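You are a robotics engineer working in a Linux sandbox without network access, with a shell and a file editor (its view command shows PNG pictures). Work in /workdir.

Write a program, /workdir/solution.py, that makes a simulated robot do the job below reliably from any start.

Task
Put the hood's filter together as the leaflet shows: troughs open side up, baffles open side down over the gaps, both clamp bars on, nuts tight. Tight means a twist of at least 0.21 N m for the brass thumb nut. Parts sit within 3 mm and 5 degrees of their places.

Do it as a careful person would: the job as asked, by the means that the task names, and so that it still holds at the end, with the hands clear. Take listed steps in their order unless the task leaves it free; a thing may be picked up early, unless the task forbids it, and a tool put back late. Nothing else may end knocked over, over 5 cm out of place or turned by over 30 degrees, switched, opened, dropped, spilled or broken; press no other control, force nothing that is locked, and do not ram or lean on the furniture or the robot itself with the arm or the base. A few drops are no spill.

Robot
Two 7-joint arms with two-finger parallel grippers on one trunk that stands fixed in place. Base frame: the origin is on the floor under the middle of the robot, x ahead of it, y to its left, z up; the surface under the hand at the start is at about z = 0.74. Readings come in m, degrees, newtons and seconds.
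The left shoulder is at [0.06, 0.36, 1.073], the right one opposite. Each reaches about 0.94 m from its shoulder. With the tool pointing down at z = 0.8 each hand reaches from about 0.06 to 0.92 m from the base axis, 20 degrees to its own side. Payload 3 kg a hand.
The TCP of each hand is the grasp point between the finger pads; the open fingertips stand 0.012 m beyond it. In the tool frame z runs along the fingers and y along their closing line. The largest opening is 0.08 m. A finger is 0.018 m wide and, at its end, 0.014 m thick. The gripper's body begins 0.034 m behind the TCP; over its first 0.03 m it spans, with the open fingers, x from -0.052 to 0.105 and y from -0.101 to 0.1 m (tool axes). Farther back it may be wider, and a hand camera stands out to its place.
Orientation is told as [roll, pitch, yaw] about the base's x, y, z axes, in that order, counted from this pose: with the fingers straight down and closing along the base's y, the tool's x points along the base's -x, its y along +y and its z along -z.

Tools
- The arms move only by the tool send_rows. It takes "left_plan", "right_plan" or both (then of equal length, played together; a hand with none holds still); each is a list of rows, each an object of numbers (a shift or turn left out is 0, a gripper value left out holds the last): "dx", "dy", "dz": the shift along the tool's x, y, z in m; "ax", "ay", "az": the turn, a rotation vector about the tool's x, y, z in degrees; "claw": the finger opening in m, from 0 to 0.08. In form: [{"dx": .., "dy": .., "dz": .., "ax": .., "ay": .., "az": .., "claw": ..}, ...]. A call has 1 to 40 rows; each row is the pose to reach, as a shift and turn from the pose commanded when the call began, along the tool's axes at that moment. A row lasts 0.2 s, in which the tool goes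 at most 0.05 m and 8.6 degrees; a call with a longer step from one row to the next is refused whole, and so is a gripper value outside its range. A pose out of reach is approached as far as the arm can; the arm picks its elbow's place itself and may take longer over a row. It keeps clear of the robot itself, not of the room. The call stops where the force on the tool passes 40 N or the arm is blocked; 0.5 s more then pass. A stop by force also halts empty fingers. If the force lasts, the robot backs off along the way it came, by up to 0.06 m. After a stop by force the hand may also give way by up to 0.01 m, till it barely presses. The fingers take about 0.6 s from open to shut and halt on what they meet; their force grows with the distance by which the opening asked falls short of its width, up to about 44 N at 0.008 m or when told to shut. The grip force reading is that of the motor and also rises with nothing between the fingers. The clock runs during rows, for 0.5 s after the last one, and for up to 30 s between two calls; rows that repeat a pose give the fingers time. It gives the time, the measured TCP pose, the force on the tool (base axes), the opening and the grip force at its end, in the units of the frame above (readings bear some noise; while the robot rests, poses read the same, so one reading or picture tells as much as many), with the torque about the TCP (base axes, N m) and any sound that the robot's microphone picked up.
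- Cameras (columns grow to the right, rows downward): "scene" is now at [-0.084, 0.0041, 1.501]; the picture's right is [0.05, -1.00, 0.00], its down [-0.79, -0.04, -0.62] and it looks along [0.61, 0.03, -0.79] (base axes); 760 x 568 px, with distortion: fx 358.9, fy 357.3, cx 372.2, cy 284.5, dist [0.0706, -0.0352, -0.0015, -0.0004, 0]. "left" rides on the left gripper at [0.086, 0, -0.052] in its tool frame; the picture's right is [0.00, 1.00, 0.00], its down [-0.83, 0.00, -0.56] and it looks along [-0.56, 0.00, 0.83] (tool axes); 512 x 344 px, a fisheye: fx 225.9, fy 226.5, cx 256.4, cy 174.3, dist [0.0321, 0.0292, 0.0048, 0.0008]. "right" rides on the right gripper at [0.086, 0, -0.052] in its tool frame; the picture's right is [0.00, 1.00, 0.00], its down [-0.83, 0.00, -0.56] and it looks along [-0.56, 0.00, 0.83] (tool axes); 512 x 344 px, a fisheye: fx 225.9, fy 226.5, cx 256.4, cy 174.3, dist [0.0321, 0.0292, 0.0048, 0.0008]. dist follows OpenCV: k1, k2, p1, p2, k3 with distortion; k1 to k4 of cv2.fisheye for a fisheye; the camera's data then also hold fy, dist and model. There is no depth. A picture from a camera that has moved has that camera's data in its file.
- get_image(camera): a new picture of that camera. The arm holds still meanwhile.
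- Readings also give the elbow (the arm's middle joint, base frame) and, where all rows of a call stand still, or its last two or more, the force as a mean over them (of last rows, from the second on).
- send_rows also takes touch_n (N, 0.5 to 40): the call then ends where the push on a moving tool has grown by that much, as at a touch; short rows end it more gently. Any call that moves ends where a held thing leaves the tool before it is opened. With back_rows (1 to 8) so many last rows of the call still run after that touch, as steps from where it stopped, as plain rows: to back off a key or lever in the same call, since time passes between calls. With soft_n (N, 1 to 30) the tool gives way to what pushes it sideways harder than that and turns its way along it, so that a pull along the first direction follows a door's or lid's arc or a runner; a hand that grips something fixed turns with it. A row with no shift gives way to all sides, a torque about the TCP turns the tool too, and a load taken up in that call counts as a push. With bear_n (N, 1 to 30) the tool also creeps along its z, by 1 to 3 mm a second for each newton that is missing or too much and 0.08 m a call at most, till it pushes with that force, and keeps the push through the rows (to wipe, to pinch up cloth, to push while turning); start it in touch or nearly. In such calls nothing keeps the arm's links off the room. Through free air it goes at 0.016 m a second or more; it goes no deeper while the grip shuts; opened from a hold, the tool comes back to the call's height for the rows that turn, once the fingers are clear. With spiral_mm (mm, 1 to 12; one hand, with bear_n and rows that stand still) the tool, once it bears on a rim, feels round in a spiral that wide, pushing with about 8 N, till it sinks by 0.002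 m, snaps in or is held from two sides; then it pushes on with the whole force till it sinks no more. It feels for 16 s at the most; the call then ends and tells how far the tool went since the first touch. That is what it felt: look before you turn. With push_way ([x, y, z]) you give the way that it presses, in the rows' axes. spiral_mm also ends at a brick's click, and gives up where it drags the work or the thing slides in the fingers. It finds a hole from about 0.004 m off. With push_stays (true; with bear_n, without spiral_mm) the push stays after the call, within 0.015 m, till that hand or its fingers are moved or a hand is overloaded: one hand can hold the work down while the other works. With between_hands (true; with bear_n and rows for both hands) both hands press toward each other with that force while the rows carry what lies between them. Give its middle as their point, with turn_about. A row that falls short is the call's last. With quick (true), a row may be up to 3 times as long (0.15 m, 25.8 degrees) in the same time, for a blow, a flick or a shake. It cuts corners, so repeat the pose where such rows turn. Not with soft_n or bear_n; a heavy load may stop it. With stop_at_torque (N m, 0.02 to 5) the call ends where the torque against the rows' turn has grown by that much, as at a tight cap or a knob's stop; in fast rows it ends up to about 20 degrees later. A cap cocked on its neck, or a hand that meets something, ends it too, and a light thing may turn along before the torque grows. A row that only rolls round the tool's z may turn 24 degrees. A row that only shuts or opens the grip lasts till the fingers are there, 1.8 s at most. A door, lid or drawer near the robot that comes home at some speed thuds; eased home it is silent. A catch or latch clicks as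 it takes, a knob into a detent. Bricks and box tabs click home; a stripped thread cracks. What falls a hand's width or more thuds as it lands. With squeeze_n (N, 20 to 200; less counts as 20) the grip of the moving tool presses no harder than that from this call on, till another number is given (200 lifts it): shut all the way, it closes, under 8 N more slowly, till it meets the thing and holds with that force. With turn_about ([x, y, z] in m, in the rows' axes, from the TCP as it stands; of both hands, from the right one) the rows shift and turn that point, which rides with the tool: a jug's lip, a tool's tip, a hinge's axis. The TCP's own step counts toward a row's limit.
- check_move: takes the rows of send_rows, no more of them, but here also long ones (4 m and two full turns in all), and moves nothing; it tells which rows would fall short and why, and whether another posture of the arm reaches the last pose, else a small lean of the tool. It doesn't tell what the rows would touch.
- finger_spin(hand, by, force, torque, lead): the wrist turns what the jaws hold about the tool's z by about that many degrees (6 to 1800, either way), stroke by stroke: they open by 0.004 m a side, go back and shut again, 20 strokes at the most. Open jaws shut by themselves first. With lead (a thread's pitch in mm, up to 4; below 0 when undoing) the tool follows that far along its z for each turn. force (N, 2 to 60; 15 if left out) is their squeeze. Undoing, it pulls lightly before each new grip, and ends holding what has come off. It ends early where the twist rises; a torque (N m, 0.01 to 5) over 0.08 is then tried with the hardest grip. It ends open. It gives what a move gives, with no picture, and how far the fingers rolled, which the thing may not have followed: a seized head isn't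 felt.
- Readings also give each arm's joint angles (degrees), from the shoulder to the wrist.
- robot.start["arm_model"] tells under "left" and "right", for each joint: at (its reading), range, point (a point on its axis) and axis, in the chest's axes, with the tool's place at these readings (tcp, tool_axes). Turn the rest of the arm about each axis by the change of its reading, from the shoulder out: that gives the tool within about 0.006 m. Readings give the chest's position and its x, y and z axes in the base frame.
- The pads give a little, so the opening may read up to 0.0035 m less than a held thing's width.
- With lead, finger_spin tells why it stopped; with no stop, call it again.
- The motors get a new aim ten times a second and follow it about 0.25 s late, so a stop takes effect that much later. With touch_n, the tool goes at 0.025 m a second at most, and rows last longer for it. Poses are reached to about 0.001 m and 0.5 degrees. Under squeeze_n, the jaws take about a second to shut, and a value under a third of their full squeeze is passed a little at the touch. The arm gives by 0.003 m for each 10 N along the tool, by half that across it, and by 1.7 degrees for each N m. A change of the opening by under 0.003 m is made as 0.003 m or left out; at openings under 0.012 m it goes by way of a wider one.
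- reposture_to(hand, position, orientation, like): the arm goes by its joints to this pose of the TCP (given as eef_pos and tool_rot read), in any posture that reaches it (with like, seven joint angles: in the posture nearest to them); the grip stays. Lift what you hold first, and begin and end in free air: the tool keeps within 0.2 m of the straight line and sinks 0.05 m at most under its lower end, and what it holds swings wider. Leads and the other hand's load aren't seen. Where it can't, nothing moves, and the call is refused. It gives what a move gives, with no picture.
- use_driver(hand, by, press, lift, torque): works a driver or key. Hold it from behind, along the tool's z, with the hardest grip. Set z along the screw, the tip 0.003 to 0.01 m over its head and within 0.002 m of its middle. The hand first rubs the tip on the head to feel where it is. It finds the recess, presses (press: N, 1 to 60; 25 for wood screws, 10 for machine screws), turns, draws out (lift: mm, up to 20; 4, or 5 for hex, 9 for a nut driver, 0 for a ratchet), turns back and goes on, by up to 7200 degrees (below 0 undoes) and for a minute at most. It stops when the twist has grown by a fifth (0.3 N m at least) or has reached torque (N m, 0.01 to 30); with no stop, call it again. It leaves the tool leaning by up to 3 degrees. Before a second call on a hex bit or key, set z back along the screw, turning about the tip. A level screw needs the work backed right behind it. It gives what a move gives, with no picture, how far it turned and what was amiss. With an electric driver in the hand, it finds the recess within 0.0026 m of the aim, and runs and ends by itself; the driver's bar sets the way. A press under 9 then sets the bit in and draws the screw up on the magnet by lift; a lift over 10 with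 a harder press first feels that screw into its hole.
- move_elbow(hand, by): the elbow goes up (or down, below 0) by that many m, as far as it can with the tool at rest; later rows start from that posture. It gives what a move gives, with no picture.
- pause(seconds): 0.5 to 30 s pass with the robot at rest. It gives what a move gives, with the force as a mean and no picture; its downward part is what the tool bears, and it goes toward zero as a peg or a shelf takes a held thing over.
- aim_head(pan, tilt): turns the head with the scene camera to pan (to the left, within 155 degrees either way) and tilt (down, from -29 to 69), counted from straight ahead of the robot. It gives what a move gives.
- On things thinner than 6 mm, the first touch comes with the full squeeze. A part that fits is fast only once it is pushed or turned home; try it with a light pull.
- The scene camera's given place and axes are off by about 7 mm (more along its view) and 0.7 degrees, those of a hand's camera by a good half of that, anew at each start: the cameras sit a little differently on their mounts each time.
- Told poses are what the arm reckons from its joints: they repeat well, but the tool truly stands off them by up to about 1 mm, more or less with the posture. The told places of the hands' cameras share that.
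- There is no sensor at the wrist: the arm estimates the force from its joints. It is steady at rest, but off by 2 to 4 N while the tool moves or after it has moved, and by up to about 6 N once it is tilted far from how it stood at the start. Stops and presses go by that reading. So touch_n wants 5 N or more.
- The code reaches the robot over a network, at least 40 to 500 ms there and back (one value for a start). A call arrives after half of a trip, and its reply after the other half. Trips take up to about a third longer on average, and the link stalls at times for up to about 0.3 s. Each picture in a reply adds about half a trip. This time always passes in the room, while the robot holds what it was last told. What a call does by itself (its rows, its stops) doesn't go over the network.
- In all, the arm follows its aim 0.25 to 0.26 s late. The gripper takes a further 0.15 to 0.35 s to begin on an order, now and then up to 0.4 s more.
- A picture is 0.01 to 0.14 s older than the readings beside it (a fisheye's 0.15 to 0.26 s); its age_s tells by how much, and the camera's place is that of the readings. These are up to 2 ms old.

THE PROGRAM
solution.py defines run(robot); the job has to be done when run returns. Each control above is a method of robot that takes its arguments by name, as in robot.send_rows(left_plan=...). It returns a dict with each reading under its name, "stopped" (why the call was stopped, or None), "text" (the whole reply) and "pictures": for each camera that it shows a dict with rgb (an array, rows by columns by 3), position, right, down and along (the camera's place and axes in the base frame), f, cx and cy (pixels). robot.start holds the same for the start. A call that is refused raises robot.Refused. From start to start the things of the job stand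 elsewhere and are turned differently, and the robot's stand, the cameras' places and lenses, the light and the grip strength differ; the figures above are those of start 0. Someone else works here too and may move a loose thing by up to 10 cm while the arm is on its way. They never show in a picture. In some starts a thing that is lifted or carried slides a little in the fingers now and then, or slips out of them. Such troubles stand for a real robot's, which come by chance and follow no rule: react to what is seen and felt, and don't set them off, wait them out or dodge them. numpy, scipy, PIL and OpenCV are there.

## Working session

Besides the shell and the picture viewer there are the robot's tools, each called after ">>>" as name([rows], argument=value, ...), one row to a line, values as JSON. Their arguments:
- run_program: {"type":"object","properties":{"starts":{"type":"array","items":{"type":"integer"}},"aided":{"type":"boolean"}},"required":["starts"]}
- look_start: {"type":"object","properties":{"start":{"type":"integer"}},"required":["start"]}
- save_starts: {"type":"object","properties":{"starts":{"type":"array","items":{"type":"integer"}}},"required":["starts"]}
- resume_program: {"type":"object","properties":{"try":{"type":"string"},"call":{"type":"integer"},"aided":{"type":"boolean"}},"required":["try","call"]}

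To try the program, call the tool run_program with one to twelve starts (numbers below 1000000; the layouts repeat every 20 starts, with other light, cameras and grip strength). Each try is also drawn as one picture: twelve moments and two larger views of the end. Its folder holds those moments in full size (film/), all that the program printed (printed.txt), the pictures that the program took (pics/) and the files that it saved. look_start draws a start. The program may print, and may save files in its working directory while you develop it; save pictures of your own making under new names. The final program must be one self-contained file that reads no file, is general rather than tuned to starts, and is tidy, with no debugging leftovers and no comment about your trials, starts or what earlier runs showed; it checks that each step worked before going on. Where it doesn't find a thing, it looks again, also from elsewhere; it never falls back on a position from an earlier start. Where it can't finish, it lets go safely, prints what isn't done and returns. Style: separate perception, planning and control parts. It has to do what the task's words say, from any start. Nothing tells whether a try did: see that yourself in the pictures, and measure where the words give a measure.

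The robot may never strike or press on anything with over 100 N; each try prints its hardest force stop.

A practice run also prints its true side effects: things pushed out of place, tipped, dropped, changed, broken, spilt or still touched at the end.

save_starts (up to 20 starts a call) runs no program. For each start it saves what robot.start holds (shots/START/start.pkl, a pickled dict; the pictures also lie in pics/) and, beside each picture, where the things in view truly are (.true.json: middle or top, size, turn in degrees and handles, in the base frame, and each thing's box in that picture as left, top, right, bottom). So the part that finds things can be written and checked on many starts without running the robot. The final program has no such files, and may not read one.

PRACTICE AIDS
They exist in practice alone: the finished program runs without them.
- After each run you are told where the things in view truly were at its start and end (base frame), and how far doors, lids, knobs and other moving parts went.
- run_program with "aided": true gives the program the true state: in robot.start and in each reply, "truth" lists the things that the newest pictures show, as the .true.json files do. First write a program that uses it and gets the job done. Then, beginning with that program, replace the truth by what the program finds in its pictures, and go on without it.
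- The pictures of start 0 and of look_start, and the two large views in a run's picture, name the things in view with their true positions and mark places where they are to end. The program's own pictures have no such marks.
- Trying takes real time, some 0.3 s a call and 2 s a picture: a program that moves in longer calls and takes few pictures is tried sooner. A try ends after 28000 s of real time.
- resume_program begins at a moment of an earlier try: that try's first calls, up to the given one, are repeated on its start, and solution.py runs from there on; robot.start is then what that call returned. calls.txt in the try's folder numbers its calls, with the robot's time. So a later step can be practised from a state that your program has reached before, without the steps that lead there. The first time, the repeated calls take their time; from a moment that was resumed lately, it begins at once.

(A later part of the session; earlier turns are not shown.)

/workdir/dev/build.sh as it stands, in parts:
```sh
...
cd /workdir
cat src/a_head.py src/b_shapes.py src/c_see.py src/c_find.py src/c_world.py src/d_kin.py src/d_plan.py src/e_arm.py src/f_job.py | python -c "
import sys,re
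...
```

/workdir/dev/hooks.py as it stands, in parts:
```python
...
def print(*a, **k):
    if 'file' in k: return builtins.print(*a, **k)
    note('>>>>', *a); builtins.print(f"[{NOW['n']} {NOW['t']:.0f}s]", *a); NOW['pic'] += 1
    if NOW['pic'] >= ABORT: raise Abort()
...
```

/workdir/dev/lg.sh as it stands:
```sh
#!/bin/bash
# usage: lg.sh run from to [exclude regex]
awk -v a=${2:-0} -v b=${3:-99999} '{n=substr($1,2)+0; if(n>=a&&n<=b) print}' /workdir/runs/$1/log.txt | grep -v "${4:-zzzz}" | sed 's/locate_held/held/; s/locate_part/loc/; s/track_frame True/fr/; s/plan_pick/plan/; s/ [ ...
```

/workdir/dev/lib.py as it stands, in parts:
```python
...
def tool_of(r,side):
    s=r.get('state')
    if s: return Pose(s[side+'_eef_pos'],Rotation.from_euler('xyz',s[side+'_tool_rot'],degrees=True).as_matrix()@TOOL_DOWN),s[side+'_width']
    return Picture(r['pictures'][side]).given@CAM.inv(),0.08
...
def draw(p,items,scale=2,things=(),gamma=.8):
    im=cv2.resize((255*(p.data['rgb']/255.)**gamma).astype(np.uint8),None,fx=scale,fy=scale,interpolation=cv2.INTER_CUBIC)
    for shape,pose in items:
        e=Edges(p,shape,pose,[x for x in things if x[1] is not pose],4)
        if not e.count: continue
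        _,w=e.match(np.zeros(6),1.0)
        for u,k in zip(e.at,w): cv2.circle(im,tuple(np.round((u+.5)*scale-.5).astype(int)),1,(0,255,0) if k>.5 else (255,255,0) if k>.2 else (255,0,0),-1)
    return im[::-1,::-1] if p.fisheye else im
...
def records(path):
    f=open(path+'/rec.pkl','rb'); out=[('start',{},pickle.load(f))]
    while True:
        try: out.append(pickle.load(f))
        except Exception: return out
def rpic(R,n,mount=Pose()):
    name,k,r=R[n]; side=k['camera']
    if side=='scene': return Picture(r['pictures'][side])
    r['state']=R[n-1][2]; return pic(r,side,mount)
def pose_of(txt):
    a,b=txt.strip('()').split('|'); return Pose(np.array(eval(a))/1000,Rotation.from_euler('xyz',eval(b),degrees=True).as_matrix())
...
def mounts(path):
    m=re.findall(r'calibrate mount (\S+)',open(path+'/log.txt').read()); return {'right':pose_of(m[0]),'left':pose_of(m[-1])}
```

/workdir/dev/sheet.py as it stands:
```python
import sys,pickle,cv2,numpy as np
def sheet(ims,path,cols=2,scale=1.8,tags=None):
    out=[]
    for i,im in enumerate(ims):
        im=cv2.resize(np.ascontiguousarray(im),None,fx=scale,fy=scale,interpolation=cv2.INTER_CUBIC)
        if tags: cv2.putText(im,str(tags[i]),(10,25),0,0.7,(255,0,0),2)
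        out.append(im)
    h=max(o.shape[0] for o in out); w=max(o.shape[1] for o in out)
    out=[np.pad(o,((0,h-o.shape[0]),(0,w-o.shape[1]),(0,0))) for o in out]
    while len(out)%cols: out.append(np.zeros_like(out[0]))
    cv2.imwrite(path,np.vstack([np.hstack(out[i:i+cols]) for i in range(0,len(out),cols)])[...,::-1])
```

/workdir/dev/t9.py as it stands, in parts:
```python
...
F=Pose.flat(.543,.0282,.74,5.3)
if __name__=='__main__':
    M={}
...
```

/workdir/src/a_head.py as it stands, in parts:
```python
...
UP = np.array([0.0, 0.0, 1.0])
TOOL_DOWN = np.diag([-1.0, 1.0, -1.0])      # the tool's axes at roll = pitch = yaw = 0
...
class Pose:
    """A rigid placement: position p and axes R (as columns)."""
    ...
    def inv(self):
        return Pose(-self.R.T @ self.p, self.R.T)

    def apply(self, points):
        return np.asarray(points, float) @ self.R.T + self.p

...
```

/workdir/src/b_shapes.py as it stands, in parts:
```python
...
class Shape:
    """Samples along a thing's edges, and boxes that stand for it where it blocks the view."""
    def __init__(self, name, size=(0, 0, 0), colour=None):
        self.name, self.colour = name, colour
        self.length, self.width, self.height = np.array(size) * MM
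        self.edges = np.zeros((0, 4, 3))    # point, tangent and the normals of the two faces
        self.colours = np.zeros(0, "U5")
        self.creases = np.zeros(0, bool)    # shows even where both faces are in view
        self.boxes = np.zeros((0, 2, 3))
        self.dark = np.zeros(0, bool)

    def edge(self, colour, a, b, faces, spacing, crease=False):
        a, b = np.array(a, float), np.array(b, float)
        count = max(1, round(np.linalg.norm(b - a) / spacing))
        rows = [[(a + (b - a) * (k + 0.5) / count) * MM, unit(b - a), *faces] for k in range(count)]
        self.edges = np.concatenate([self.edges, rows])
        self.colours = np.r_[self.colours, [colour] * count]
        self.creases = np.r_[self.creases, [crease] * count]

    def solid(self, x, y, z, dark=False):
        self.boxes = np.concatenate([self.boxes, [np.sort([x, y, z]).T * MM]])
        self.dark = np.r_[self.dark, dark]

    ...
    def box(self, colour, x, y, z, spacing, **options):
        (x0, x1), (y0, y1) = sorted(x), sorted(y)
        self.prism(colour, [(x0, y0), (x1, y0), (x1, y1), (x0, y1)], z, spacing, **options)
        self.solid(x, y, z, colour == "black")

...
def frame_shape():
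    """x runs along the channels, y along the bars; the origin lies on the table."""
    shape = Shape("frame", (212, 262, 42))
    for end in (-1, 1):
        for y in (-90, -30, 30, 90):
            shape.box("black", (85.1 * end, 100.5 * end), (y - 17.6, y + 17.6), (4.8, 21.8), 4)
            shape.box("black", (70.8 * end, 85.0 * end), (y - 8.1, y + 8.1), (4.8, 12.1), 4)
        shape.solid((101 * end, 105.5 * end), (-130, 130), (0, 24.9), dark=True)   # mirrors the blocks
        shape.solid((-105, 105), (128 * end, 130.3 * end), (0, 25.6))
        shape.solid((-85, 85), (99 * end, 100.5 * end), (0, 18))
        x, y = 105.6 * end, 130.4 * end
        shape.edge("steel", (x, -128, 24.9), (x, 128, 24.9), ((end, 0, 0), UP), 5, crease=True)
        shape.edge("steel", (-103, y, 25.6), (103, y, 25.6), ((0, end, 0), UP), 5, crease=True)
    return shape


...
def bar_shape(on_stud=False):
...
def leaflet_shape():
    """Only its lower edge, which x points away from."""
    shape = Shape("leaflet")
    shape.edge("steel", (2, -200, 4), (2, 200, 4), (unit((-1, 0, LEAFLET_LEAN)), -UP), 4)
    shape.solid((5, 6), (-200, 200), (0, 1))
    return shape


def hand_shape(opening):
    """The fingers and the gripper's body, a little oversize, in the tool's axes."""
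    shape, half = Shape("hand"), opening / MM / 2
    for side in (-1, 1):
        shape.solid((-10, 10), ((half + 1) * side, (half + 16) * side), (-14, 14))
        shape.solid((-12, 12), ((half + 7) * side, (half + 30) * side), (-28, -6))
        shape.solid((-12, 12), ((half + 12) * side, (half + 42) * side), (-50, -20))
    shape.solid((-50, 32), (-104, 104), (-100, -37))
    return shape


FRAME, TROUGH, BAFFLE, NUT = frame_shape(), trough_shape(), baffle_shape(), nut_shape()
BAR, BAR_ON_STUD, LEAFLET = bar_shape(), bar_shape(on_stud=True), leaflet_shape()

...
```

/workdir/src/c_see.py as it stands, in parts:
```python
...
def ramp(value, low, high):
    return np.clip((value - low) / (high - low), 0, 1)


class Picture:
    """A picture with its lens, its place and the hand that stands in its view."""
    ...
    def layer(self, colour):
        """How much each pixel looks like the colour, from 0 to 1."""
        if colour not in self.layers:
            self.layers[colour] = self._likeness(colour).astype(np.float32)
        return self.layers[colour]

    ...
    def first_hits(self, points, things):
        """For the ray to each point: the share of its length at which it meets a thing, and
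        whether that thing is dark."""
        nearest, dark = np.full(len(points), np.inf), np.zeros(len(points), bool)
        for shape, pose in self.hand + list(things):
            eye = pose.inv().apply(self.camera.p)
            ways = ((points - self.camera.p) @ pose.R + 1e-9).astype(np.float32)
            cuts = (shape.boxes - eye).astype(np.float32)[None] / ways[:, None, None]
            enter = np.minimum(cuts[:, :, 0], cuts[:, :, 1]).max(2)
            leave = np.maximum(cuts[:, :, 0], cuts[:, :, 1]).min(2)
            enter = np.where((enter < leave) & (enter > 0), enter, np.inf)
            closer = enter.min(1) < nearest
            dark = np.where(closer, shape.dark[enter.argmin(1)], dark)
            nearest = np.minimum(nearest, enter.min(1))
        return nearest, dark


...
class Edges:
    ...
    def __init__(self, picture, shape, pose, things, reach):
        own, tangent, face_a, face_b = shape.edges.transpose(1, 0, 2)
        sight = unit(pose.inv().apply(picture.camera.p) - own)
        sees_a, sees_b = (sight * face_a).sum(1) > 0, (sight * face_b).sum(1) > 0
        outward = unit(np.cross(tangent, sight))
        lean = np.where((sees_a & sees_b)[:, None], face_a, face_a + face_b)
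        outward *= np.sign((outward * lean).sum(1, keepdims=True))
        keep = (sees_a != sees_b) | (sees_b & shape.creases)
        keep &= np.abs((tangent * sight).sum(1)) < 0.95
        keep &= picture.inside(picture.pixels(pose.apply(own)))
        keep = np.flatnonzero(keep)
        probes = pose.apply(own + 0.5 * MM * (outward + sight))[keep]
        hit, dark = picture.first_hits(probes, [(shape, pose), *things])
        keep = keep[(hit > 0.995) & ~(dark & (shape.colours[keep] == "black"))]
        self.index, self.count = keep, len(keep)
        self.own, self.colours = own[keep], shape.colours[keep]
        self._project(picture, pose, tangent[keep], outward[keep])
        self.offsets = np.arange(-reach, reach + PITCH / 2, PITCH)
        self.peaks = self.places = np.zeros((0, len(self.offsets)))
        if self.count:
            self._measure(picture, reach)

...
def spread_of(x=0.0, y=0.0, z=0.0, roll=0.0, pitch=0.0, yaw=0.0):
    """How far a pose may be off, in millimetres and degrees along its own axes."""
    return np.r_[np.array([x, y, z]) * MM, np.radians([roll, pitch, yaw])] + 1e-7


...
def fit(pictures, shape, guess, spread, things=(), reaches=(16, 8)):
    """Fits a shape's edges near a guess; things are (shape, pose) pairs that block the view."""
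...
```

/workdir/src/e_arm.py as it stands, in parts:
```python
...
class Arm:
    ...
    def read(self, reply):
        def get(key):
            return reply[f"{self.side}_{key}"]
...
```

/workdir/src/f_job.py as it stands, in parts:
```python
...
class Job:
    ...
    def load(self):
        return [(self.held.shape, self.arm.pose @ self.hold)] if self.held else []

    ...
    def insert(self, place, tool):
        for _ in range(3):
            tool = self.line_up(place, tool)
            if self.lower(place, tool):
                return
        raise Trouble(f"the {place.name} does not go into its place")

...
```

View /workdir/tmp/a.png

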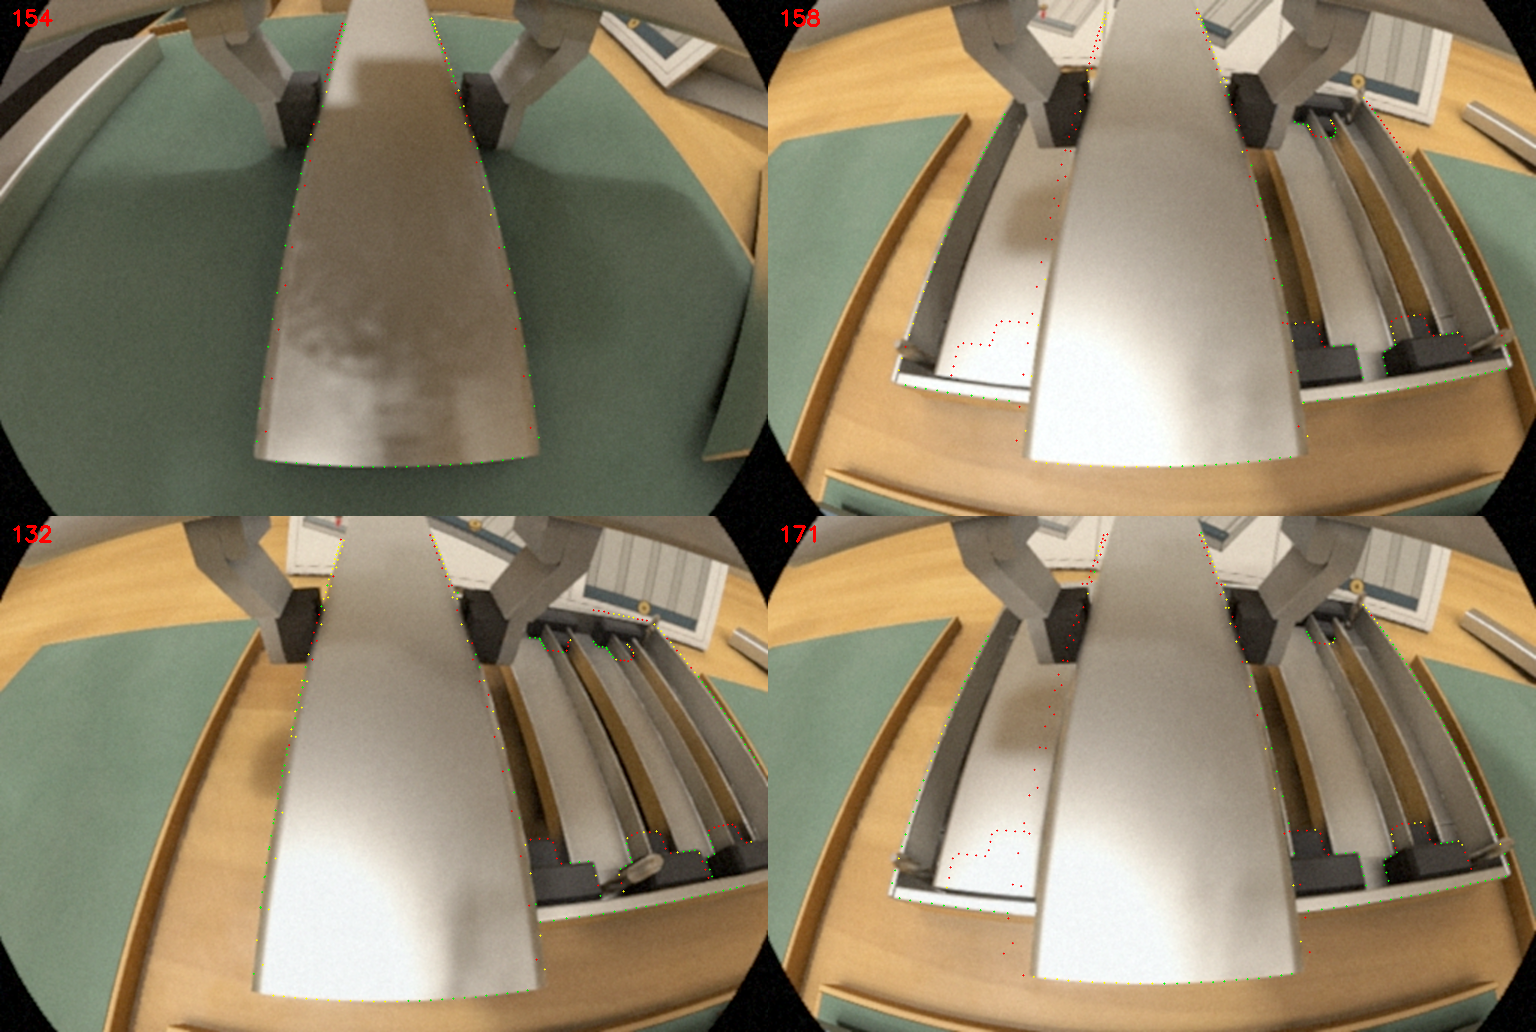

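```bash
cd /workdir && cat > dev/t20.py <<'E'
from lib import *
# true hold while something is in the fingers
for run in sys.argv[1:]:
    R=records('runs/'+run); line=''; print('##',run)
    for n,(name,k,r) in enumerate(R):
        if r=='refused': continue
        if name=='get_image' and k['camera']!='scene':
            side=k['camera']; r['state']=R[n-1][2]; tool,w=tool_of(r,side)
            for t in r['truth']:
                nm=t['name'].split()[-1]
                if nm in('trough','baffle','bar','nut') and w<{'bar':.025,'nut':.029}.get(nm,.0435) and np.linalg.norm(t['centre']-tool.p)<.05 and abs((tool.inv().apply(t['centre']))[1])<.004:
                    h=tool.inv().apply(t['centre'])*1000
                    line+=f" {n}:{h[0]:.0f},{h[2]:.0f}"+(f"T{t['tilt']}" if t['tilt'] else '')
        elif name=='send_rows':
            rows=k.get('left_plan') or k.get('right_plan')
            if rows[0].get('claw')==0 and line: print(line[:230]); line=''
            if r['stopped'] and 'as much as' not in r['stopped']: line+=f" [{n} {r['stopped'][:110]}]"
    print(line[:230])
E
python dev/t20.py 013_start3 013_start13 013_start16
```

```text
## 013_start3
 41:0,8 [42 stopped in row 3 (left hand): the held thing left the tool; the commanded pose is now the measured one]
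 55:1,7 59:-0,6T1 62:-1,6
 81:0,8 85:-0,7 88:-1,8
 107:1,8 111:-0,8 114:-0,8
 134:-35,7 139:-34,13T7 142:-34,13
 240:-35,6 244:-34,6T3 247:-34,6T1 247:-31,28 257:-34,7T1 260:-33,7 260:-28,27 270:-34,6 273:-34,6 273:-29,27
 298:-35,7 [300 stopped in row 4 (right hand): the held thing left the tool; the commanded pose is now the measured one]
 313:-35,8 318:-35,8 321:-35,7T1 321:-33,29 331:-35,8T1 334:-35,8T1 334:-31,29 344:-36,7 347:-35,8T1 347:-32,29

## 013_start13
 41:-0,6 45:-2,9 48:-1,14T1 58:-2,13T1 61:-1,13T2 71:-1,14 74:-1,13
 100:-1,7 [101 stopped in row 3 (left hand): the held thing left the tool; the commanded pose is now the measured one]
 114:-1,7 118:-1,7 121:-2,7T1
 147:1,8 151:-1,8 154:-1,8T1
 [207 stopped in row 1 (right hand): the force on the tool passed its limit at 40 N (the readings are from after the]

## 013_start16
 55:-0,7 59:1,7 62:-0,8T1
 81:1,7 85:1,7 88:1,7
 109:-0,7 113:1,7T1 116:0,8T1
 136:-12,6 140:-11,6T2 143:-11,6T1
 182:-12,6 187:-12,5T3 190:-12,29 190:-12,6T1 200:-12,6T1 203:-10,28 203:-12,6T1 213:-12,7 216:-10,27 216:-12,6
 240:-12,7 244:-11,7T3 247:-13,27 247:-11,6T3 257:-12,7T1 260:-14,26 260:-11,6T1 270:-11,6T1 273:-12,6T1
 297:-12,6 301:-11,6T2 304:-10,27 304:-12,6T2 314:-11,6T1 317:-10,27 317:-11,6T1 327:-12,6T1 330:-10,27 330:-12,6T1
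 355:-12,5 359:-12,6T2 362:-12,5 372:-11,5T1 375:-12,6T1 379:-12,5T1 382:-11,25 382:-12,6T1 392:-11,6 395:-11,24 395:-12,5T1
 419:-12,6 423:-11,6T2 426:-10,31 426:-12,6T1 436:-11,6T2 439:-9,30 439:-11,6T1 449:-12,6T1 452:-9,28 452:-12,7T1
```

```bash
cd /workdir && W=190 dev/lg.sh 013_start13 36 240 'locate_part\|plan_pick\|track_frame' | head -64
```

```text
[39] grip .0 -> .0418 at (455.5,332.4,765.5|.0,.1,-89.1)
[41] held trough (-.7,-.4,5.8|.2,-.1,-.0) err -.9,-.4,.7 /-.1 T0,759 sup .83/130,.84/130
[45] held trough (-1.0,-.4,6.7|.2,1.0,-.0) err -.9,-1.0,2.3 /.2 T0,810 sup .49/125,.51/127
[54]    send_rows the left tool went since the first touch: [.0003, .0001, -.0002]
[54] lower trough 1 False rest (-1.0,-.3,-6.5,.3,-.1,.7) w .0411 F [-4.2, 1.2, 8.9]
[58] held trough (-1.2,-.5,9.2|.2,3.0,-.0) err -.5,-.6,4.1 /-.1 T1,804 sup .48/123,.50/125
[67]    send_rows the left tool went since the first touch: [.0006, -.0001, .0001]
[67] lower trough 1 False rest (-2.0,-.1,-4.3,-.1,-.1,.9) w .0411 F [-2.4, .4, 8.0]
[71] held trough (-.9,-.5,9.9|.2,3.3,-.0) err -1.0,-1.0,3.6 /-.1 T0,805 sup .45/123,.44/127
[80]    send_rows the left tool went since the first touch: [.0009, .0, .0]
[80] lower trough 1 False rest (-1.2,-.4,-3.8,-.1,.2,.1) w .0411 F [-2.4, 2.0, 7.4]
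[80] >>>> Trying again: the trough 1 does not go into its place.
[85] grip .05 -> .05 at (455.5,333.4,772.5|.3,-3.2,-89.4)
[86] ==== trough 1
[98] grip .0 -> .0414 at (454.8,333.2,766.4|.3,-.1,-89.4)
[100] held trough (-.8,-.5,7.0|.4,.1,-.4) err -.7,.2,.4 /-.0 T0,759 sup .84/125,.84/125
[101]    send_rows stopped in row 3 (left hand): the held thing left the tool; the commanded pose is now the measured one
[101] move fell short (-.2,-.0,.5,.4,-.0,-.0) {} q [-22.0, 7.0, 23.0, 156.0, -10.0, 17.0, -79.0]
[102] >>>> Trying again: the trough slipped out of the fingers.
[102] ==== trough 1
[112] grip .0 -> .0414 at (455.7,333.0,765.7|-.4,-.1,-89.4)
[114] held trough (-.9,-.4,6.0|-.4,.1,-.1) err -.8,.1,.7 /-.3 T0,759 sup .84/124,.84/124
[118] held trough (-.6,-.3,7.0|-.4,-.4,-.1) err -.7,-.6,-.1 /.3 T0,812 sup .51/126,.51/127
[124] lower trough 1 True rest (.1,-.0,.3,.2,-.3,.0) w .0414 F [1.1, .7, -1.2]
[125] grip .047 -> .0466 at (489.4,-17.5,757.7|-.1,.1,-6.9)
[128] misfit trough 1 True (-.5,-.3,.7,.0,.1,-.0) drop .0 sup .63/132 err -1.0,.3,.9 /.2 T0,751
[128] ==== trough 2
[138] REFUSED reposture_to it found no way there; nothing moved
[145] grip .0 -> .0414 at (537.2,412.3,766.8|-.2,-.2,-76.4)
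[147] held trough (.6,-.5,7.1|-.2,.2,.2) err -.4,-.3,.7 /-.6 T0,759 sup .76/126,.75/126
[151] held trough (.6,-.4,7.4|-.2,-.4,.2) err -1.3,-1.6,.3 /.1 T0,809 sup .45/127,.44/127
[157] lower trough 2 True rest (.3,-.1,-.0,.1,-.5,.2) w .0414 F [1.4, -.6, .1]
[158] grip .047 -> .0474 at (497.6,42.7,758.8|-.3,.2,-6.7)
[161] misfit trough 2 True (-.6,.6,.8,-.1,-.0,.0) drop .0 sup .66/132 err -1.1,-.6,1.0 /.3 T0,751
[161] ==== trough 3
[170] >>>> Trying again: what looked like a trough is a baffle.
[170] ==== trough 3
[174] >>>> Trying again: what looked like a trough is a baffle.
[174] ==== trough 3
[178] >>>> Trying again: what looked like a trough is a baffle.
[178] ==== trough 3
[207]    send_rows stopped in row 1 (right hand): the force on the tool passed its limit at 40 N (the readings are from after the stop); the commanded pose is now the measured one
[207] grip .0 -> .0019 at (583.6,-299.2,779.7|4.3,.2,-85.3)
[210] grip .05 -> .0503 at (583.3,-299.2,779.4|4.4,.2,-85.3)
[210] >>>> Trying again: the fingers did not shut on the trough as planned.
[211] ==== trough 3
[221] grip .0 -> .0 at (619.2,-297.4,767.7|-13.8,.1,-85.7)
[224] grip .05 -> .05 at (619.1,-297.6,767.9|-13.8,.1,-85.7)
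[224] >>>> Trying again: the fingers did not shut on the trough as planned.
[225] ==== trough 3
[237] >>>> Trying again: the fingers do not get down beside the trough.
```

```bash
cd /workdir && W=170 dev/lg.sh 013_start13 0 34 'plan_pick\|track_frame\|calibrate' | head; W=170 dev/lg.sh 013_start13 128 225 'track_frame\|held\|grip\|====\|>>>>' | head -44; W=170 dev/lg.sh 013_start16 143 156; W=170 dev/lg.sh 013_start3 142 156
```

```text
[4] find_leaflet (178.4,24.4,.0|.0,.0,15.0)
[28] find_leaflet (178.6,9.8,.0|.0,.0,13.4)
[28] take_overview (181.7,10.6,.0|-.0,.0,14.6) draw -20
[28] survey baf1.00(.30,-.28) tro0.99(.38,.32) tro0.99(.46,.32) baf0.99(.38,-.28) baf0.99(.45,-.28) tro0.96(.54,.40) baf0.58(.56,-.31) bar0.86(.32,.03) bar0.81(.27,.04) n
[28] ==== trough 1
[31] loc trough n1 (455.1,331.7,759.0|.0,.0,-89.2) sup .96/132 err -.9,-.3,.0 /-.2 T0,759
[31] loc baffle n1 (457.1,335.0,764.9|-6.4,.2,-89.2) sup .71/109 err .1,608.0,4.9 /-3.2 T0,760
[128] misfit trough 1 True (-.5,-.3,.7,.0,.1,-.0) drop .0 sup .63/132 err -1.0,.3,.9 /.2 T0,751
[128] plan left trough (380.0,317.5,767.5|.0,.0,-90.0) cost 0 lean None to (497.5,42.2,758.7|-.0,-.1,-6.7)
[133] loc trough n1 (377.9,325.3,759.0|.0,.0,-87.0) sup .96/132 err -1.1,.3,.0 /-.0 T0,759
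[133] loc baffle n1 (382.3,344.9,773.6|2.7,-.2,-87.1) sup .68/102 err 2.3,618.9,13.6 /-.1 T0,760
[133] plan left trough (377.9,325.3,766.5|.0,.0,-87.0) cost 0 lean None to (497.5,42.2,758.7|-.0,-.1,-6.7)
[137] loc trough n2 (377.9,325.3,759.0|.0,.0,-87.0) sup .49/264 err -90.1,7.3,.0 /.0 T0,759
[137] loc trough n2 (468.0,317.4,759.0|.0,.0,-87.0) sup .40/235 err .0,-.6,.0 /-.0 T0,759
[137] loc trough n2 (536.2,413.4,759.0|.0,.0,-76.9) sup .83/123 err -.8,.4,.0 /-.9 T0,759
[137] plan left trough (536.2,413.4,766.5|.0,.0,-76.9) cost 0 lean None to (497.5,42.2,758.7|-.0,-.1,-6.7)
[138] REFUSED reposture_to it found no way there; nothing moved
[141] loc trough n2 (536.9,412.8,759.0|.0,.0,-76.5) sup .78/185 err -.1,-.2,.0 /-.5 T0,759
[141] plan left trough (536.9,412.8,766.5|.0,.0,-76.5) cost 0 lean None to (497.5,42.2,758.7|-.0,-.1,-6.7)
[157] lower trough 2 True rest (.3,-.1,-.0,.1,-.5,.2) w .0414 F [1.4, -.6, .1]
[161] misfit trough 2 True (-.6,.6,.8,-.1,-.0,.0) drop .0 sup .66/132 err -1.1,-.6,1.0 /.3 T0,751
[161] plan right baffle (375.7,-288.0,766.5|.0,.0,93.0) cost 0 lean None to (491.6,102.8,758.8|.1,-.1,-6.8)
[170] loc trough n1 (376.8,-291.0,767.8|-17.8,-.3,-87.0) sup .79/129 err -114.2,-273.0,16.8 /9.9 T0,751
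[170] loc baffle n1 (379.0,-274.7,760.0|.0,.0,-86.8) sup .88/138 err -1.0,-.7,.0 /.2 T0,760
[170] plan right baffle (450.7,-288.0,766.5|.0,.0,93.0) cost 0 lean None to (491.6,102.8,758.8|.1,-.1,-6.8)
[174] loc trough n1 (454.1,-290.1,767.9|-17.1,-.1,-86.0) sup .77/129 err -36.9,-272.1,16.9 /11.0 T0,751
[174] loc baffle n1 (456.2,-273.7,760.0|.0,.0,-85.7) sup .86/138 err -.8,-.7,.0 /.3 T0,760
[174] plan right baffle (297.5,-247.5,766.5|.0,.0,-90.0) cost 6 lean None to (469.7,105.4,758.7|.1,-.1,-6.8)
[178] loc trough n1 (305.4,-269.2,767.2|19.2,-2.2,-87.5) sup .76/129 err -185.6,-251.2,16.2 /9.9 T0,751
[178] loc baffle n1 (302.9,-285.3,757.0|2.0,-1.4,-87.7) sup .85/138 err -.1,-2.3,-3.0 /.3 T0,760
[178] plan right baffle (560.0,-299.5,766.5|.0,.0,-90.0) cost 0 lean None to (491.6,102.8,758.8|.1,-.1,-6.8)
[181] loc trough n1 (581.6,-299.1,759.1|13.7,-.6,-85.1) sup .76/130 err 90.6,-281.1,8.1 /12.0 T0,751
[181] loc baffle n1 (579.4,-315.8,755.3|-16.4,.7,-85.2) sup .74/138 err -.6,-1.8,1.3 /-.1 T18,754
[181] plan right trough (579.8,-299.2,766.3|-13.7,.6,94.9) cost 0 lean None to (504.5,101.3,758.8|.1,-.1,-6.8)
[186] loc trough n2 (578.4,-299.2,754.1|-22.6,-.7,-85.1) sup .52/261 err 87.4,-281.2,3.1 /11.7 T0,751
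[186] plan right trough (584.1,-298.6,767.6|-22.6,-.7,-85.1) cost 0 lean None to (504.5,101.3,766.0|.1,-.1,-6.8)
[192] loc trough n2 (583.1,-299.4,759.0|.0,.0,-85.0) sup .51/263 err 92.1,-281.4,8.0 /12.0 T0,751
[192] plan right trough (583.1,-299.4,766.5|.0,.0,-85.0) cost 0 lean None to (504.5,101.3,758.8|.1,-.1,-6.8)
[196] loc trough n2 (577.8,-299.9,752.0|-22.5,-.7,-85.2) sup .64/264 err 86.8,-281.9,1.0 /11.6 T0,751
[196] plan right trough (584.1,-299.1,767.4|-22.5,-.7,-85.2) cost 0 lean None to (504.4,101.3,768.0|.1,-.1,-6.8)
[200] loc trough n2 (582.4,-299.6,759.0|.0,.0,-85.3) sup .61/263 err 91.4,-281.6,8.0 /11.7 T0,751
[200] plan right trough (582.4,-299.6,766.5|.0,.0,-85.3) cost 0 lean None to (504.5,101.3,758.8|.1,-.1,-6.8)
[203] loc trough n2 (583.2,-299.5,762.2|3.9,-.1,-85.3) sup .58/262 err 92.2,-281.5,11.2 /11.7 T0,751
[203] plan right trough (582.7,-299.5,769.7|3.9,-.1,-85.3) cost 0 lean None to (504.5,101.3,758.8|.1,-.1,-6.8)
[207]    send_rows stopped in row 1 (right hand): the force on the tool passed its limit at 40 N (the readings are from after the stop); the commanded pose is now the mea
[211] plan right trough (582.7,-299.5,769.7|3.9,-.1,-85.3) cost 0 lean None to (504.5,101.3,758.8|.1,-.1,-6.8)
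[214] loc trough n1 (575.0,-301.4,759.0|.0,.0,-84.5) sup .12/130 err 84.0,-283.4,8.0 /12.5 T0,751
[214] loc trough n1 (611.2,-297.7,751.1|-20.2,-.9,-85.8) sup .69/131 err 120.2,-279.7,.1 /11.0 T0,751
[214] plan right trough (616.8,-297.1,766.3|-20.2,-.9,-85.8) cost 0 lean None to (504.4,101.3,767.6|.1,-.1,-6.8)
[217] loc trough n2 (611.8,-298.0,744.2|-14.2,-.2,-85.8) sup .61/264 err 120.8,-280.0,-6.8 /11.2 T0,751
[217] plan right trough (616.5,-297.6,762.9|-14.2,-.2,-85.8) cost 0 lean None to (504.4,101.3,770.5|.1,-.1,-6.8)
[143] fr n2 (652.7,33.6,739.8|.1,-.0,3.8) sup .15/106 err .7,1.6,-.2 /-.2 T0,761
[148] lower baffle 1 True rest (-.4,-.3,-.2,-.2,.0,.3) w .0419 F [-1.1, -3.0, 1.0]
[149] grip .046 -> .0456 at (635.3,122.7,764.0|.5,-3.5,4.4)
[152] fr n1 (652.9,34.2,739.9|.0,.1,3.7) sup .50/258 err .9,1.2,-.1 /-.3 T0,761
[152] misfit baffle 1 False (-5.3,.4,1.9,.4,-1.7,.5) drop .0 sup .38/176 err -5.2,1.1,1.8 /.2 T0,758
[155] fr n2 (652.9,34.5,739.7|-.0,.0,3.8) sup .55/238 err .9,1.5,-.3 /-.2 T0,761
[155] misfit baffle 1 False (-5.2,.2,2.0,-.5,-1.7,.5) drop .0 sup .39/292 err -5.3,1.1,1.7 /.3 T0,758
[156] >>>> Trying again: the baffle 1 does not sit right.
[156] ==== baffle 1
[156] plan left baffle (628.5,123.2,766.8|-.6,-1.7,4.3) cost 0 lean None to (634.0,123.4,765.2|-.0,.0,3.8)
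[142] fr n2 (650.0,87.7,740.2|.1,.1,2.9) sup .54/318 err 1.0,-.3,.2 /-.1 T0,761
[148]    send_rows the right tool went since the first touch: [.0003, -.0006, -.0056]
[148] lower baffle 1 True rest (-1.0,-.5,-.3,.4,.1,-.4) w .0416 F [-1.9, 4.2, 4.3]
[149] grip .046 -> .0456 at (614.3,176.0,765.9|-.4,-6.3,3.2)
[152] fr n1 (654.8,88.4,740.5|.1,-.2,2.7) sup .57/254 err .8,-.6,.5 /-.3 T0,761
[152] misfit baffle 1 False (-5.3,-.5,1.6,-.3,-1.4,-.1) drop .0 sup .47/176 err -4.8,-.5,2.2 /-.4 T0,758
[155] fr n2 (654.7,88.5,740.5|.1,-.2,2.7) sup .56/481 err .7,-.5,.5 /-.3 T0,761
[155] misfit baffle 1 False (-5.1,-.1,1.2,.2,-1.7,.2) drop .0 sup .47/289 err -4.7,.0,1.8 /-.1 T0,758
[156] >>>> Trying again: the baffle 1 does not sit right.
[156] ==== baffle 1
[156] plan left baffle (632.1,177.3,766.8|.3,-1.9,2.9) cost 0 lean None to (637.4,177.7,766.1|.1,-.2,2.7)
```

```bash
cd /workdir && python - <<'E'
def sub(path,a,b,n=1):
    s=open(path).read(); assert s.count(a)==n,(path,a,s.count(a)); open(path,'w').write(s.replace(a,b))
p='src/b_shapes.py'
sub(p,'''        self.dark = np.zeros(0, bool)
''','''        self.tones = np.zeros(0, "U5")      # edges of this colour do not show in front of the box
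''')
sub(p,'''    def solid(self, x, y, z, dark=False):''','''    def solid(self, x, y, z, tone=""):''')
sub(p,'''        self.dark = np.r_[self.dark, dark]''','''        self.tones = np.r_[self.tones, [tone]]''')
sub(p,'''self.solid(x, y, z, colour == "black")''','''self.solid(x, y, z, colour if colour == "black" else "")''')
sub(p,'''(0, 24.9), dark=True)   # mirrors''','''(0, 24.9), "black")     # mirrors''')
sub(p,'''def hand_shape(opening):''','''def backdrop_shape():
    """The frame with all in it and the leaflet behind it, as one mass of steel."""
    shape = Shape("backdrop")
    shape.solid((-109, 109), (-134, 134), (0, 2), "steel")
    shape.solid((-109, -100), (-134, 134), (0, 26), "steel")
    shape.solid((109, 900), (-400, 400), (0, 2), "steel")
    return shape


def hand_shape(opening):''')
sub(p,'''BAR, BAR_ON_STUD, LEAFLET = bar_shape(), bar_shape(on_stud=True), leaflet_shape()''','''BAR, BAR_ON_STUD, LEAFLET, BACKDROP = bar_shape(), bar_shape(on_stud=True), leaflet_shape(), backdrop_shape()''')
p='src/c_see.py'
sub(p,'''        """For the ray to each point: the share of its length at which it meets a thing, and
        whether that thing is dark."""
        nearest, dark = np.full(len(points), np.inf), np.zeros(len(points), bool)''','''        """For the ray to each point: the share of its length at which it meets a thing, and the tone there."""
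        nearest, tones = np.full(len(points), np.inf), np.zeros(len(points), "U5")''')
sub(p,'''dark = np.where(closer, shape.dark[enter.argmin(1)], dark)''','''tones = np.where(closer, shape.tones[enter.argmin(1)], tones)''')
sub(p,'''return nearest, dark''','''return nearest, tones''')
sub(p,'''        hit, dark = picture.first_hits(probes, [(shape, pose), *things])
        keep = keep[(hit > 0.995) & ~(dark & (shape.colours[keep] == "black"))]''','''        hit, tones = picture.first_hits(probes, [(shape, pose), *things])
        keep = keep[(hit > 0.995) & (tones != shape.colours[keep])]''')
E
cat > dev/t21.py <<'E'
from lib import *
# collect held pictures with truth
out=[]
for run in sys.argv[1:]:
    path='runs/'+run; R=records(path); M=mounts(path); L=open(path+'/log.txt').read(); seq=None
    fr={int(a):pose_of(b) for a,b in re.findall(r'\[(\d+) \d+s\] track_frame \w+ n\d (\(\S+\))',L)}
    frame=pose_of(re.findall(r'frame (\(\S+\)) worst',L)[-1])
    for n,(name,k,r) in enumerate(R):
        if r=='refused': continue
        if n in fr: frame=fr[n]
        if name=='send_rows':
            rows=k.get('left_plan') or k.get('right_plan')
            if rows[0].get('claw')==0: seq=[]; out.append(seq)
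            elif rows[0].get('claw',0)>0: seq=None
        if name=='get_image' and k['camera']!='scene' and seq is not None:
            p=rpic(R,n,M[k['camera']]); w=R[n-1][2][k['camera']+'_width']
            c=[t for t in r['truth'] if t['name'].split()[-1] in('trough','baffle')]
            if not c or not .038<w<.0435: continue
            t=min(c,key=lambda t:np.linalg.norm(t['centre']-p.tool.p))
            m=re.findall(rf'\[{n} \d+s\] locate_held (\w+) (\(\S+\))',L)
            seq.append(dict(tag=f'{run[2:]}:{n}',data=p.data,mount=(M[k['camera']].p,M[k['camera']].R),tool=(p.tool.p,p.tool.R),w=w,frame=(frame.p,frame.R),name=t['name'].split()[-1],true=p.tool.inv().apply(t['centre']),tilt=t['tilt'],logged=m[0][1] if m else None))
out=[s for s in out if s]
pickle.dump(out,open('tmp/held.pkl','wb')); print(len(out),sum(map(len,out)))
E
python dev/t21.py 012_start16 013_start0 013_start3 013_start13 013_start16
cat > dev/t22.py <<'E'
from lib import *
S=pickle.load(open('tmp/held.pkl','rb'))
def held_shapes(mode,colour):
    t=Shape('trough'); b=Shape('baffle'); t.boxes,t.tones,b.boxes,b.tones=TROUGH.boxes,TROUGH.tones,BAFFLE.boxes,BAFFLE.tones
    for side in(-1,1):
        t.edge(colour,(-84,21.2*side,7),(84,21.2*side,7),((0,side,0),UP),2.5,True); t.edge(colour,(84*side,-18,-6),(84*side,18,-6),((side,0,0),UP),2,True)
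        b.edge(colour,(-100,21*side,6.3),(100,21*side,6.3),((0,side,0),UP),2.5); b.edge(colour,(100.1*side,-18,8),(100.1*side,18,8),((side,0,0),UP),2,True)
        if mode=='both': b.edge(colour,(-100,19.1*side,8),(100,19.1*side,8),((0,side,0),UP),6,True)
    return {'trough':t,'baffle':b}
old=Picture._likeness
def lk(self,c): return self.layer('steel')*ramp(self.light,3.5,4.3) if c=='light' else old(self,c)
Picture._likeness=lk
def go(mode,colour,verbose=False):
    SH={'trough':TROUGH,'baffle':BAFFLE} if mode=='old' else held_shapes(mode,colour); E=[]; ims=[]
    BACKDROP.tones[:]=colour
    for seq in S:
        if not seq[0]['logged']: continue
        h=pose_of(seq[0]['logged']); hold=Pose(h.p,h.R@TOOL_DOWN); line=''
        for i,s in enumerate(seq):
            p=Picture(s['data'],Pose(*s['mount']),Pose(*s['tool']),s['w']); things=[(BACKDROP,Pose(*s['frame']))] if i else []
            play=1 if i==0 else .1; sw=dict(y=.7*play,roll=.7*play,yaw=.5*play)
            near,far=(fit([p],SH[s['name']],p.tool@hold,spread_of(x=x,z=z,pitch=pt,**sw),things,reaches=rc) for x,z,pt,rc in((1.0,.7,.8,(6,)),(5,6,5,(20,10))))
            f=far if far.support>near.support+.06 else near
            hold=p.tool.inv()@f.pose; e=(hold.p-s['true'])*1000
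            if i==0: e0=e
            pitch=math.degrees(math.asin(f.pose.R[2,0])); E.append([e[0]-e0[0],e[2],abs(abs(pitch)-s['tilt']),f.support,i,s['name']=='baffle'])
            line+=f" {s['tag'].split(':')[1]}:{e[0]:.1f},{e[2]:.1f},{pitch:.0f}/{s['tilt']} s{f.support:.2f}/{f.count}"
            if abs(e[2])>2.5 and len(ims)<6: ims.append((draw(p,[(SH[s['name']],f.pose)],2,things),s['tag']))
        if verbose and np.abs(np.array(E)[-len(seq):,1]).max()>2.5: print(seq[0]['tag'],seq[0]['name'],line[:260])
    E=np.array(E)
    for b in(0,1):
        X=E[(E[:,5]==b)&(E[:,4]>0)]; print(mode,colour,'baffle' if b else 'trough',len(X),'x rms %.2f max %.1f | z mean %.1f rms %.2f n>2.5 %d | pitch rms %.1f | sup min %.2f med %.2f'%(np.sqrt((X[:,0]**2).mean()),abs(X[:,0]).max(),X[:,1].mean(),np.sqrt((X[:,1]**2).mean()),(abs(X[:,1])>2.5).sum(),np.sqrt((X[:,2]**2).mean()),X[:,3].min(),np.median(X[:,3])))
    return ims
if __name__=='__main__':
    for m,c in(('old','steel'),('outer','steel'),('both','steel'),('outer','light'),('both','light')): go(m,c)
E
time python dev/t22.py
```

```text
42 209
old steel trough 34 x rms 1.09 max 2.6 | z mean -0.7 rms 2.24 n>2.5 6 | pitch rms 2.4 | sup min 0.00 med 0.53
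old steel baffle 133 x rms 0.94 max 3.8 | z mean -1.7 rms 2.83 n>2.5 36 | pitch rms 1.3 | sup min 0.15 med 0.31
outer steel trough 34 x rms 1.19 max 2.6 | z mean 0.3 rms 0.99 n>2.5 0 | pitch rms 3.6 | sup min 0.30 med 0.54
outer steel baffle 133 x rms 0.92 max 4.9 | z mean -0.2 rms 3.01 n>2.5 49 | pitch rms 2.7 | sup min 0.23 med 0.42
both steel trough 34 x rms 1.19 max 2.6 | z mean 0.3 rms 0.99 n>2.5 0 | pitch rms 3.6 | sup min 0.30 med 0.54
both steel baffle 133 x rms 1.03 max 3.8 | z mean -1.1 rms 1.62 n>2.5 15 | pitch rms 1.8 | sup min 0.15 med 0.29
outer light trough 34 x rms 1.13 max 2.6 | z mean 0.4 rms 1.41 n>2.5 3 | pitch rms 3.7 | sup min 0.44 med 0.69
outer light baffle 133 x rms 0.88 max 2.7 | z mean -0.1 rms 3.10 n>2.5 50 | pitch rms 2.7 | sup min 0.31 med 0.51
both light trough 34 x rms 1.13 max 2.6 | z mean 0.4 rms 1.41 n>2.5 3 | pitch rms 3.7 | sup min 0.44 med 0.69
both light baffle 133 x rms 1.02 max 2.8 | z mean -1.3 rms 1.69 n>2.5 20 | pitch rms 2.1 | sup min 0.23 med 0.37
real	1m27.546s
user	2m29.278s
sys	0m0.286s
```

```bash
cd /workdir && python - <<'E'
import sys; sys.path.insert(0,'dev')
from t22 import *
ims=go('outer','light',True)
sheet([i for i,_ in ims[:4]],'tmp/a.png',scale=.75,tags=[t for _,t in ims[:4]])
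E
```

```text
2_start16:137 baffle  137:0.4,0.0,-5/5 s0.74/143 142:0.3,0.6,-2/3 s0.70/43 145:0.2,0.3,-0/3 s0.75/19 154:-0.3,2.4,0/4 s0.70/19 159:-0.6,2.1,-5/1 s0.76/19 168:-0.4,4.4,-4/4 s0.69/17 173:0.5,3.5,-9/1 s0.74/17 182:0.3,5.4,-9/4 s0.77/17 187:-0.5,5.4,-11/1 s0.87/15 196:0.3,6.9,-11/4 s0
2_start16:215 baffle  215:1.1,0.1,-0/0 s0.77/158 219:1.0,-1.8,-2/0 s0.56/52 222:0.7,-0.8,0/2 s0.44/28 231:0.7,-0.6,-0/4 s0.41/28 236:1.4,-0.1,-5/0 s0.49/28 245:1.1,0.8,-5/4 s0.47/28 251:0.8,1.1,-10/0 s0.48/28 260:1.9,9.2,-11/4 s0.44/20
2_start16:278 baffle  278:-0.9,0.6,-1/0 s0.74/152 282:-1.8,-3.6,-0/2 s0.57/52 285:-1.1,-3.1,-0/2 s0.45/31 288:-2.0,-3.6,-1/2 s0.42/31 297:-1.3,-2.1,-1/4 s0.49/30 302:-1.6,-2.3,-5/1 s0.51/30 311:-1.7,-1.3,-5/4 s0.49/29 316:-1.6,-0.2,-9/1 s0.46/29 325:-1.3,9.0,-9/4 s0.49/21 330:-1.4
3_start0:154 baffle  154:0.5,1.7,-1/0 s0.66/170 158:-0.0,-2.4,3/1 s0.51/50 161:0.5,-2.0,1/1 s0.40/28 171:0.9,-1.9,0/0 s0.43/52 174:0.8,5.7,-2/2 s0.49/24 184:1.4,5.7,-2/0 s0.48/47 187:1.3,5.7,-2/0 s0.45/24
3_start0:211 baffle  211:0.8,1.6,-1/0 s0.66/168 215:1.6,6.0,-3/0 s0.51/47 218:1.7,5.4,-3/0 s0.42/25 228:1.6,6.2,-4/0 s0.49/49 231:1.6,6.8,-3/1 s0.44/25 241:0.8,6.4,-4/0 s0.45/47 244:1.4,6.2,-4/0 s0.45/25
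3_start0:268 baffle  268:0.4,1.1,-1/0 s0.77/148 272:0.5,-2.0,-2/4 s0.49/53 275:1.2,-2.0,-1/3 s0.43/31 285:1.1,-1.4,-1/0 s0.46/53 288:0.6,-0.9,-1/1 s0.39/32 299:0.1,-2.6,-2/2 s0.41/53 302:0.8,-2.3,1/1 s0.45/48
3_start0:328 baffle  328:0.5,0.7,-1/0 s0.75/147 332:0.8,-0.8,-2/3 s0.46/52 335:0.8,-1.5,-2/3 s0.42/32 346:0.5,-2.7,-2/3 s0.42/51 349:0.3,-2.4,1/1 s0.46/49 360:1.7,-0.3,-3/1 s0.48/54 363:1.6,-0.5,-3/1 s0.50/52
3_start0:388 baffle  388:0.6,1.1,-1/0 s0.69/163 392:1.0,-1.6,-0/0 s0.50/51 395:0.1,-2.0,1/1 s0.38/30 405:0.6,-2.2,0/0 s0.48/52 408:0.7,-2.2,1/1 s0.41/30 419:-0.2,-2.6,1/3 s0.40/51 422:0.5,-2.8,5/1 s0.31/29
3_start0:448 baffle  448:0.5,1.6,-1/0 s0.68/168 452:1.4,-0.0,-2/0 s0.44/52 455:1.0,0.3,-2/0 s0.39/28 465:0.8,-0.0,-4/1 s0.44/52 468:1.2,5.2,-2/1 s0.48/24 478:1.7,6.1,-3/0 s0.46/48 481:1.2,4.7,-3/1 s0.43/42
3_start0:506 baffle  506:0.8,1.6,-1/0 s0.66/169 510:1.2,5.4,-3/0 s0.50/47 513:1.2,5.9,-2/1 s0.44/25
3_start3:107 trough  107:-1.0,-0.4,0/0 s0.73/168 111:0.4,1.9,-2/0 s0.62/45 114:0.3,2.6,-6/0 s0.75/23
3_start13:41 trough  41:-0.4,-0.8,0/0 s0.83/167 45:0.9,0.9,0/0 s0.75/41 48:0.1,-3.1,1/1 s0.56/16 58:0.8,-2.6,2/1 s0.73/40 61:0.3,-1.0,8/2 s0.66/15 71:2.0,-2.4,8/0 s0.69/39 74:1.1,-0.0,10/0 s0.87/13
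3_start16:182 baffle  182:-1.0,0.6,-1/0 s0.74/148 187:-0.1,-3.4,-3/3 s0.53/74 190:-0.8,-3.8,-0/1 s0.41/32 200:-0.3,-3.3,0/1 s0.56/73 203:-0.8,-3.3,2/1 s0.46/32 213:-0.5,-4.1,1/0 s0.52/73 216:-0.6,-3.5,1/0 s0.43/32
3_start16:240 baffle  240:-1.2,1.2,-1/0 s0.71/156 244:-0.6,-0.8,-3/3 s0.44/70 247:-0.1,-1.1,-5/3 s0.46/30 257:-0.3,-3.4,-0/1 s0.57/72 260:-0.7,-3.3,-1/1 s0.42/29 270:-0.3,-3.0,-0/1 s0.53/73 273:0.3,-2.0,-4/1 s0.51/30
3_start16:297 baffle  297:-0.7,1.4,-1/0 s0.71/150 301:-0.9,-2.5,-2/2 s0.58/74 304:-0.2,-2.1,1/2 s0.47/30 314:-1.0,-2.6,1/1 s0.57/73 317:-0.7,-2.6,1/1 s0.48/32 327:-0.7,-3.3,1/1 s0.55/74 330:-0.3,-3.2,1/1 s0.51/33
3_start16:355 baffle  355:-1.5,1.2,-1/0 s0.73/149 359:-0.2,-2.9,-2/2 s0.59/74 362:-0.3,-2.6,-1/0 s0.63/50 372:-1.0,-2.3,-0/1 s0.55/73 375:-0.6,-2.7,-1/1 s0.53/37 379:-0.6,-2.4,-1/1 s0.54/73 382:-0.8,-3.0,-1/1 s0.47/33 392:-0.9,-2.5,0/0 s0.59/72 395:-0.8,-2.3,-1/1 s0.53/31
3_start16:419 baffle  419:-0.6,1.8,-1/0 s0.74/150 423:-0.8,-2.7,-3/2 s0.57/74 426:-0.0,-2.3,-1/1 s0.49/31 436:-0.9,-3.0,-1/2 s0.55/73 439:-0.9,-2.2,0/1 s0.45/33 449:-0.3,-2.4,0/1 s0.55/73 452:-0.7,-3.1,1/1 s0.50/31
outer light trough 34 x rms 1.13 max 2.6 | z mean 0.4 rms 1.41 n>2.5 3 | pitch rms 3.7 | sup min 0.44 med 0.69
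outer light baffle 133 x rms 0.88 max 2.7 | z mean -0.1 rms 3.10 n>2.5 50 | pitch rms 2.7 | sup min 0.31 med 0.51
```

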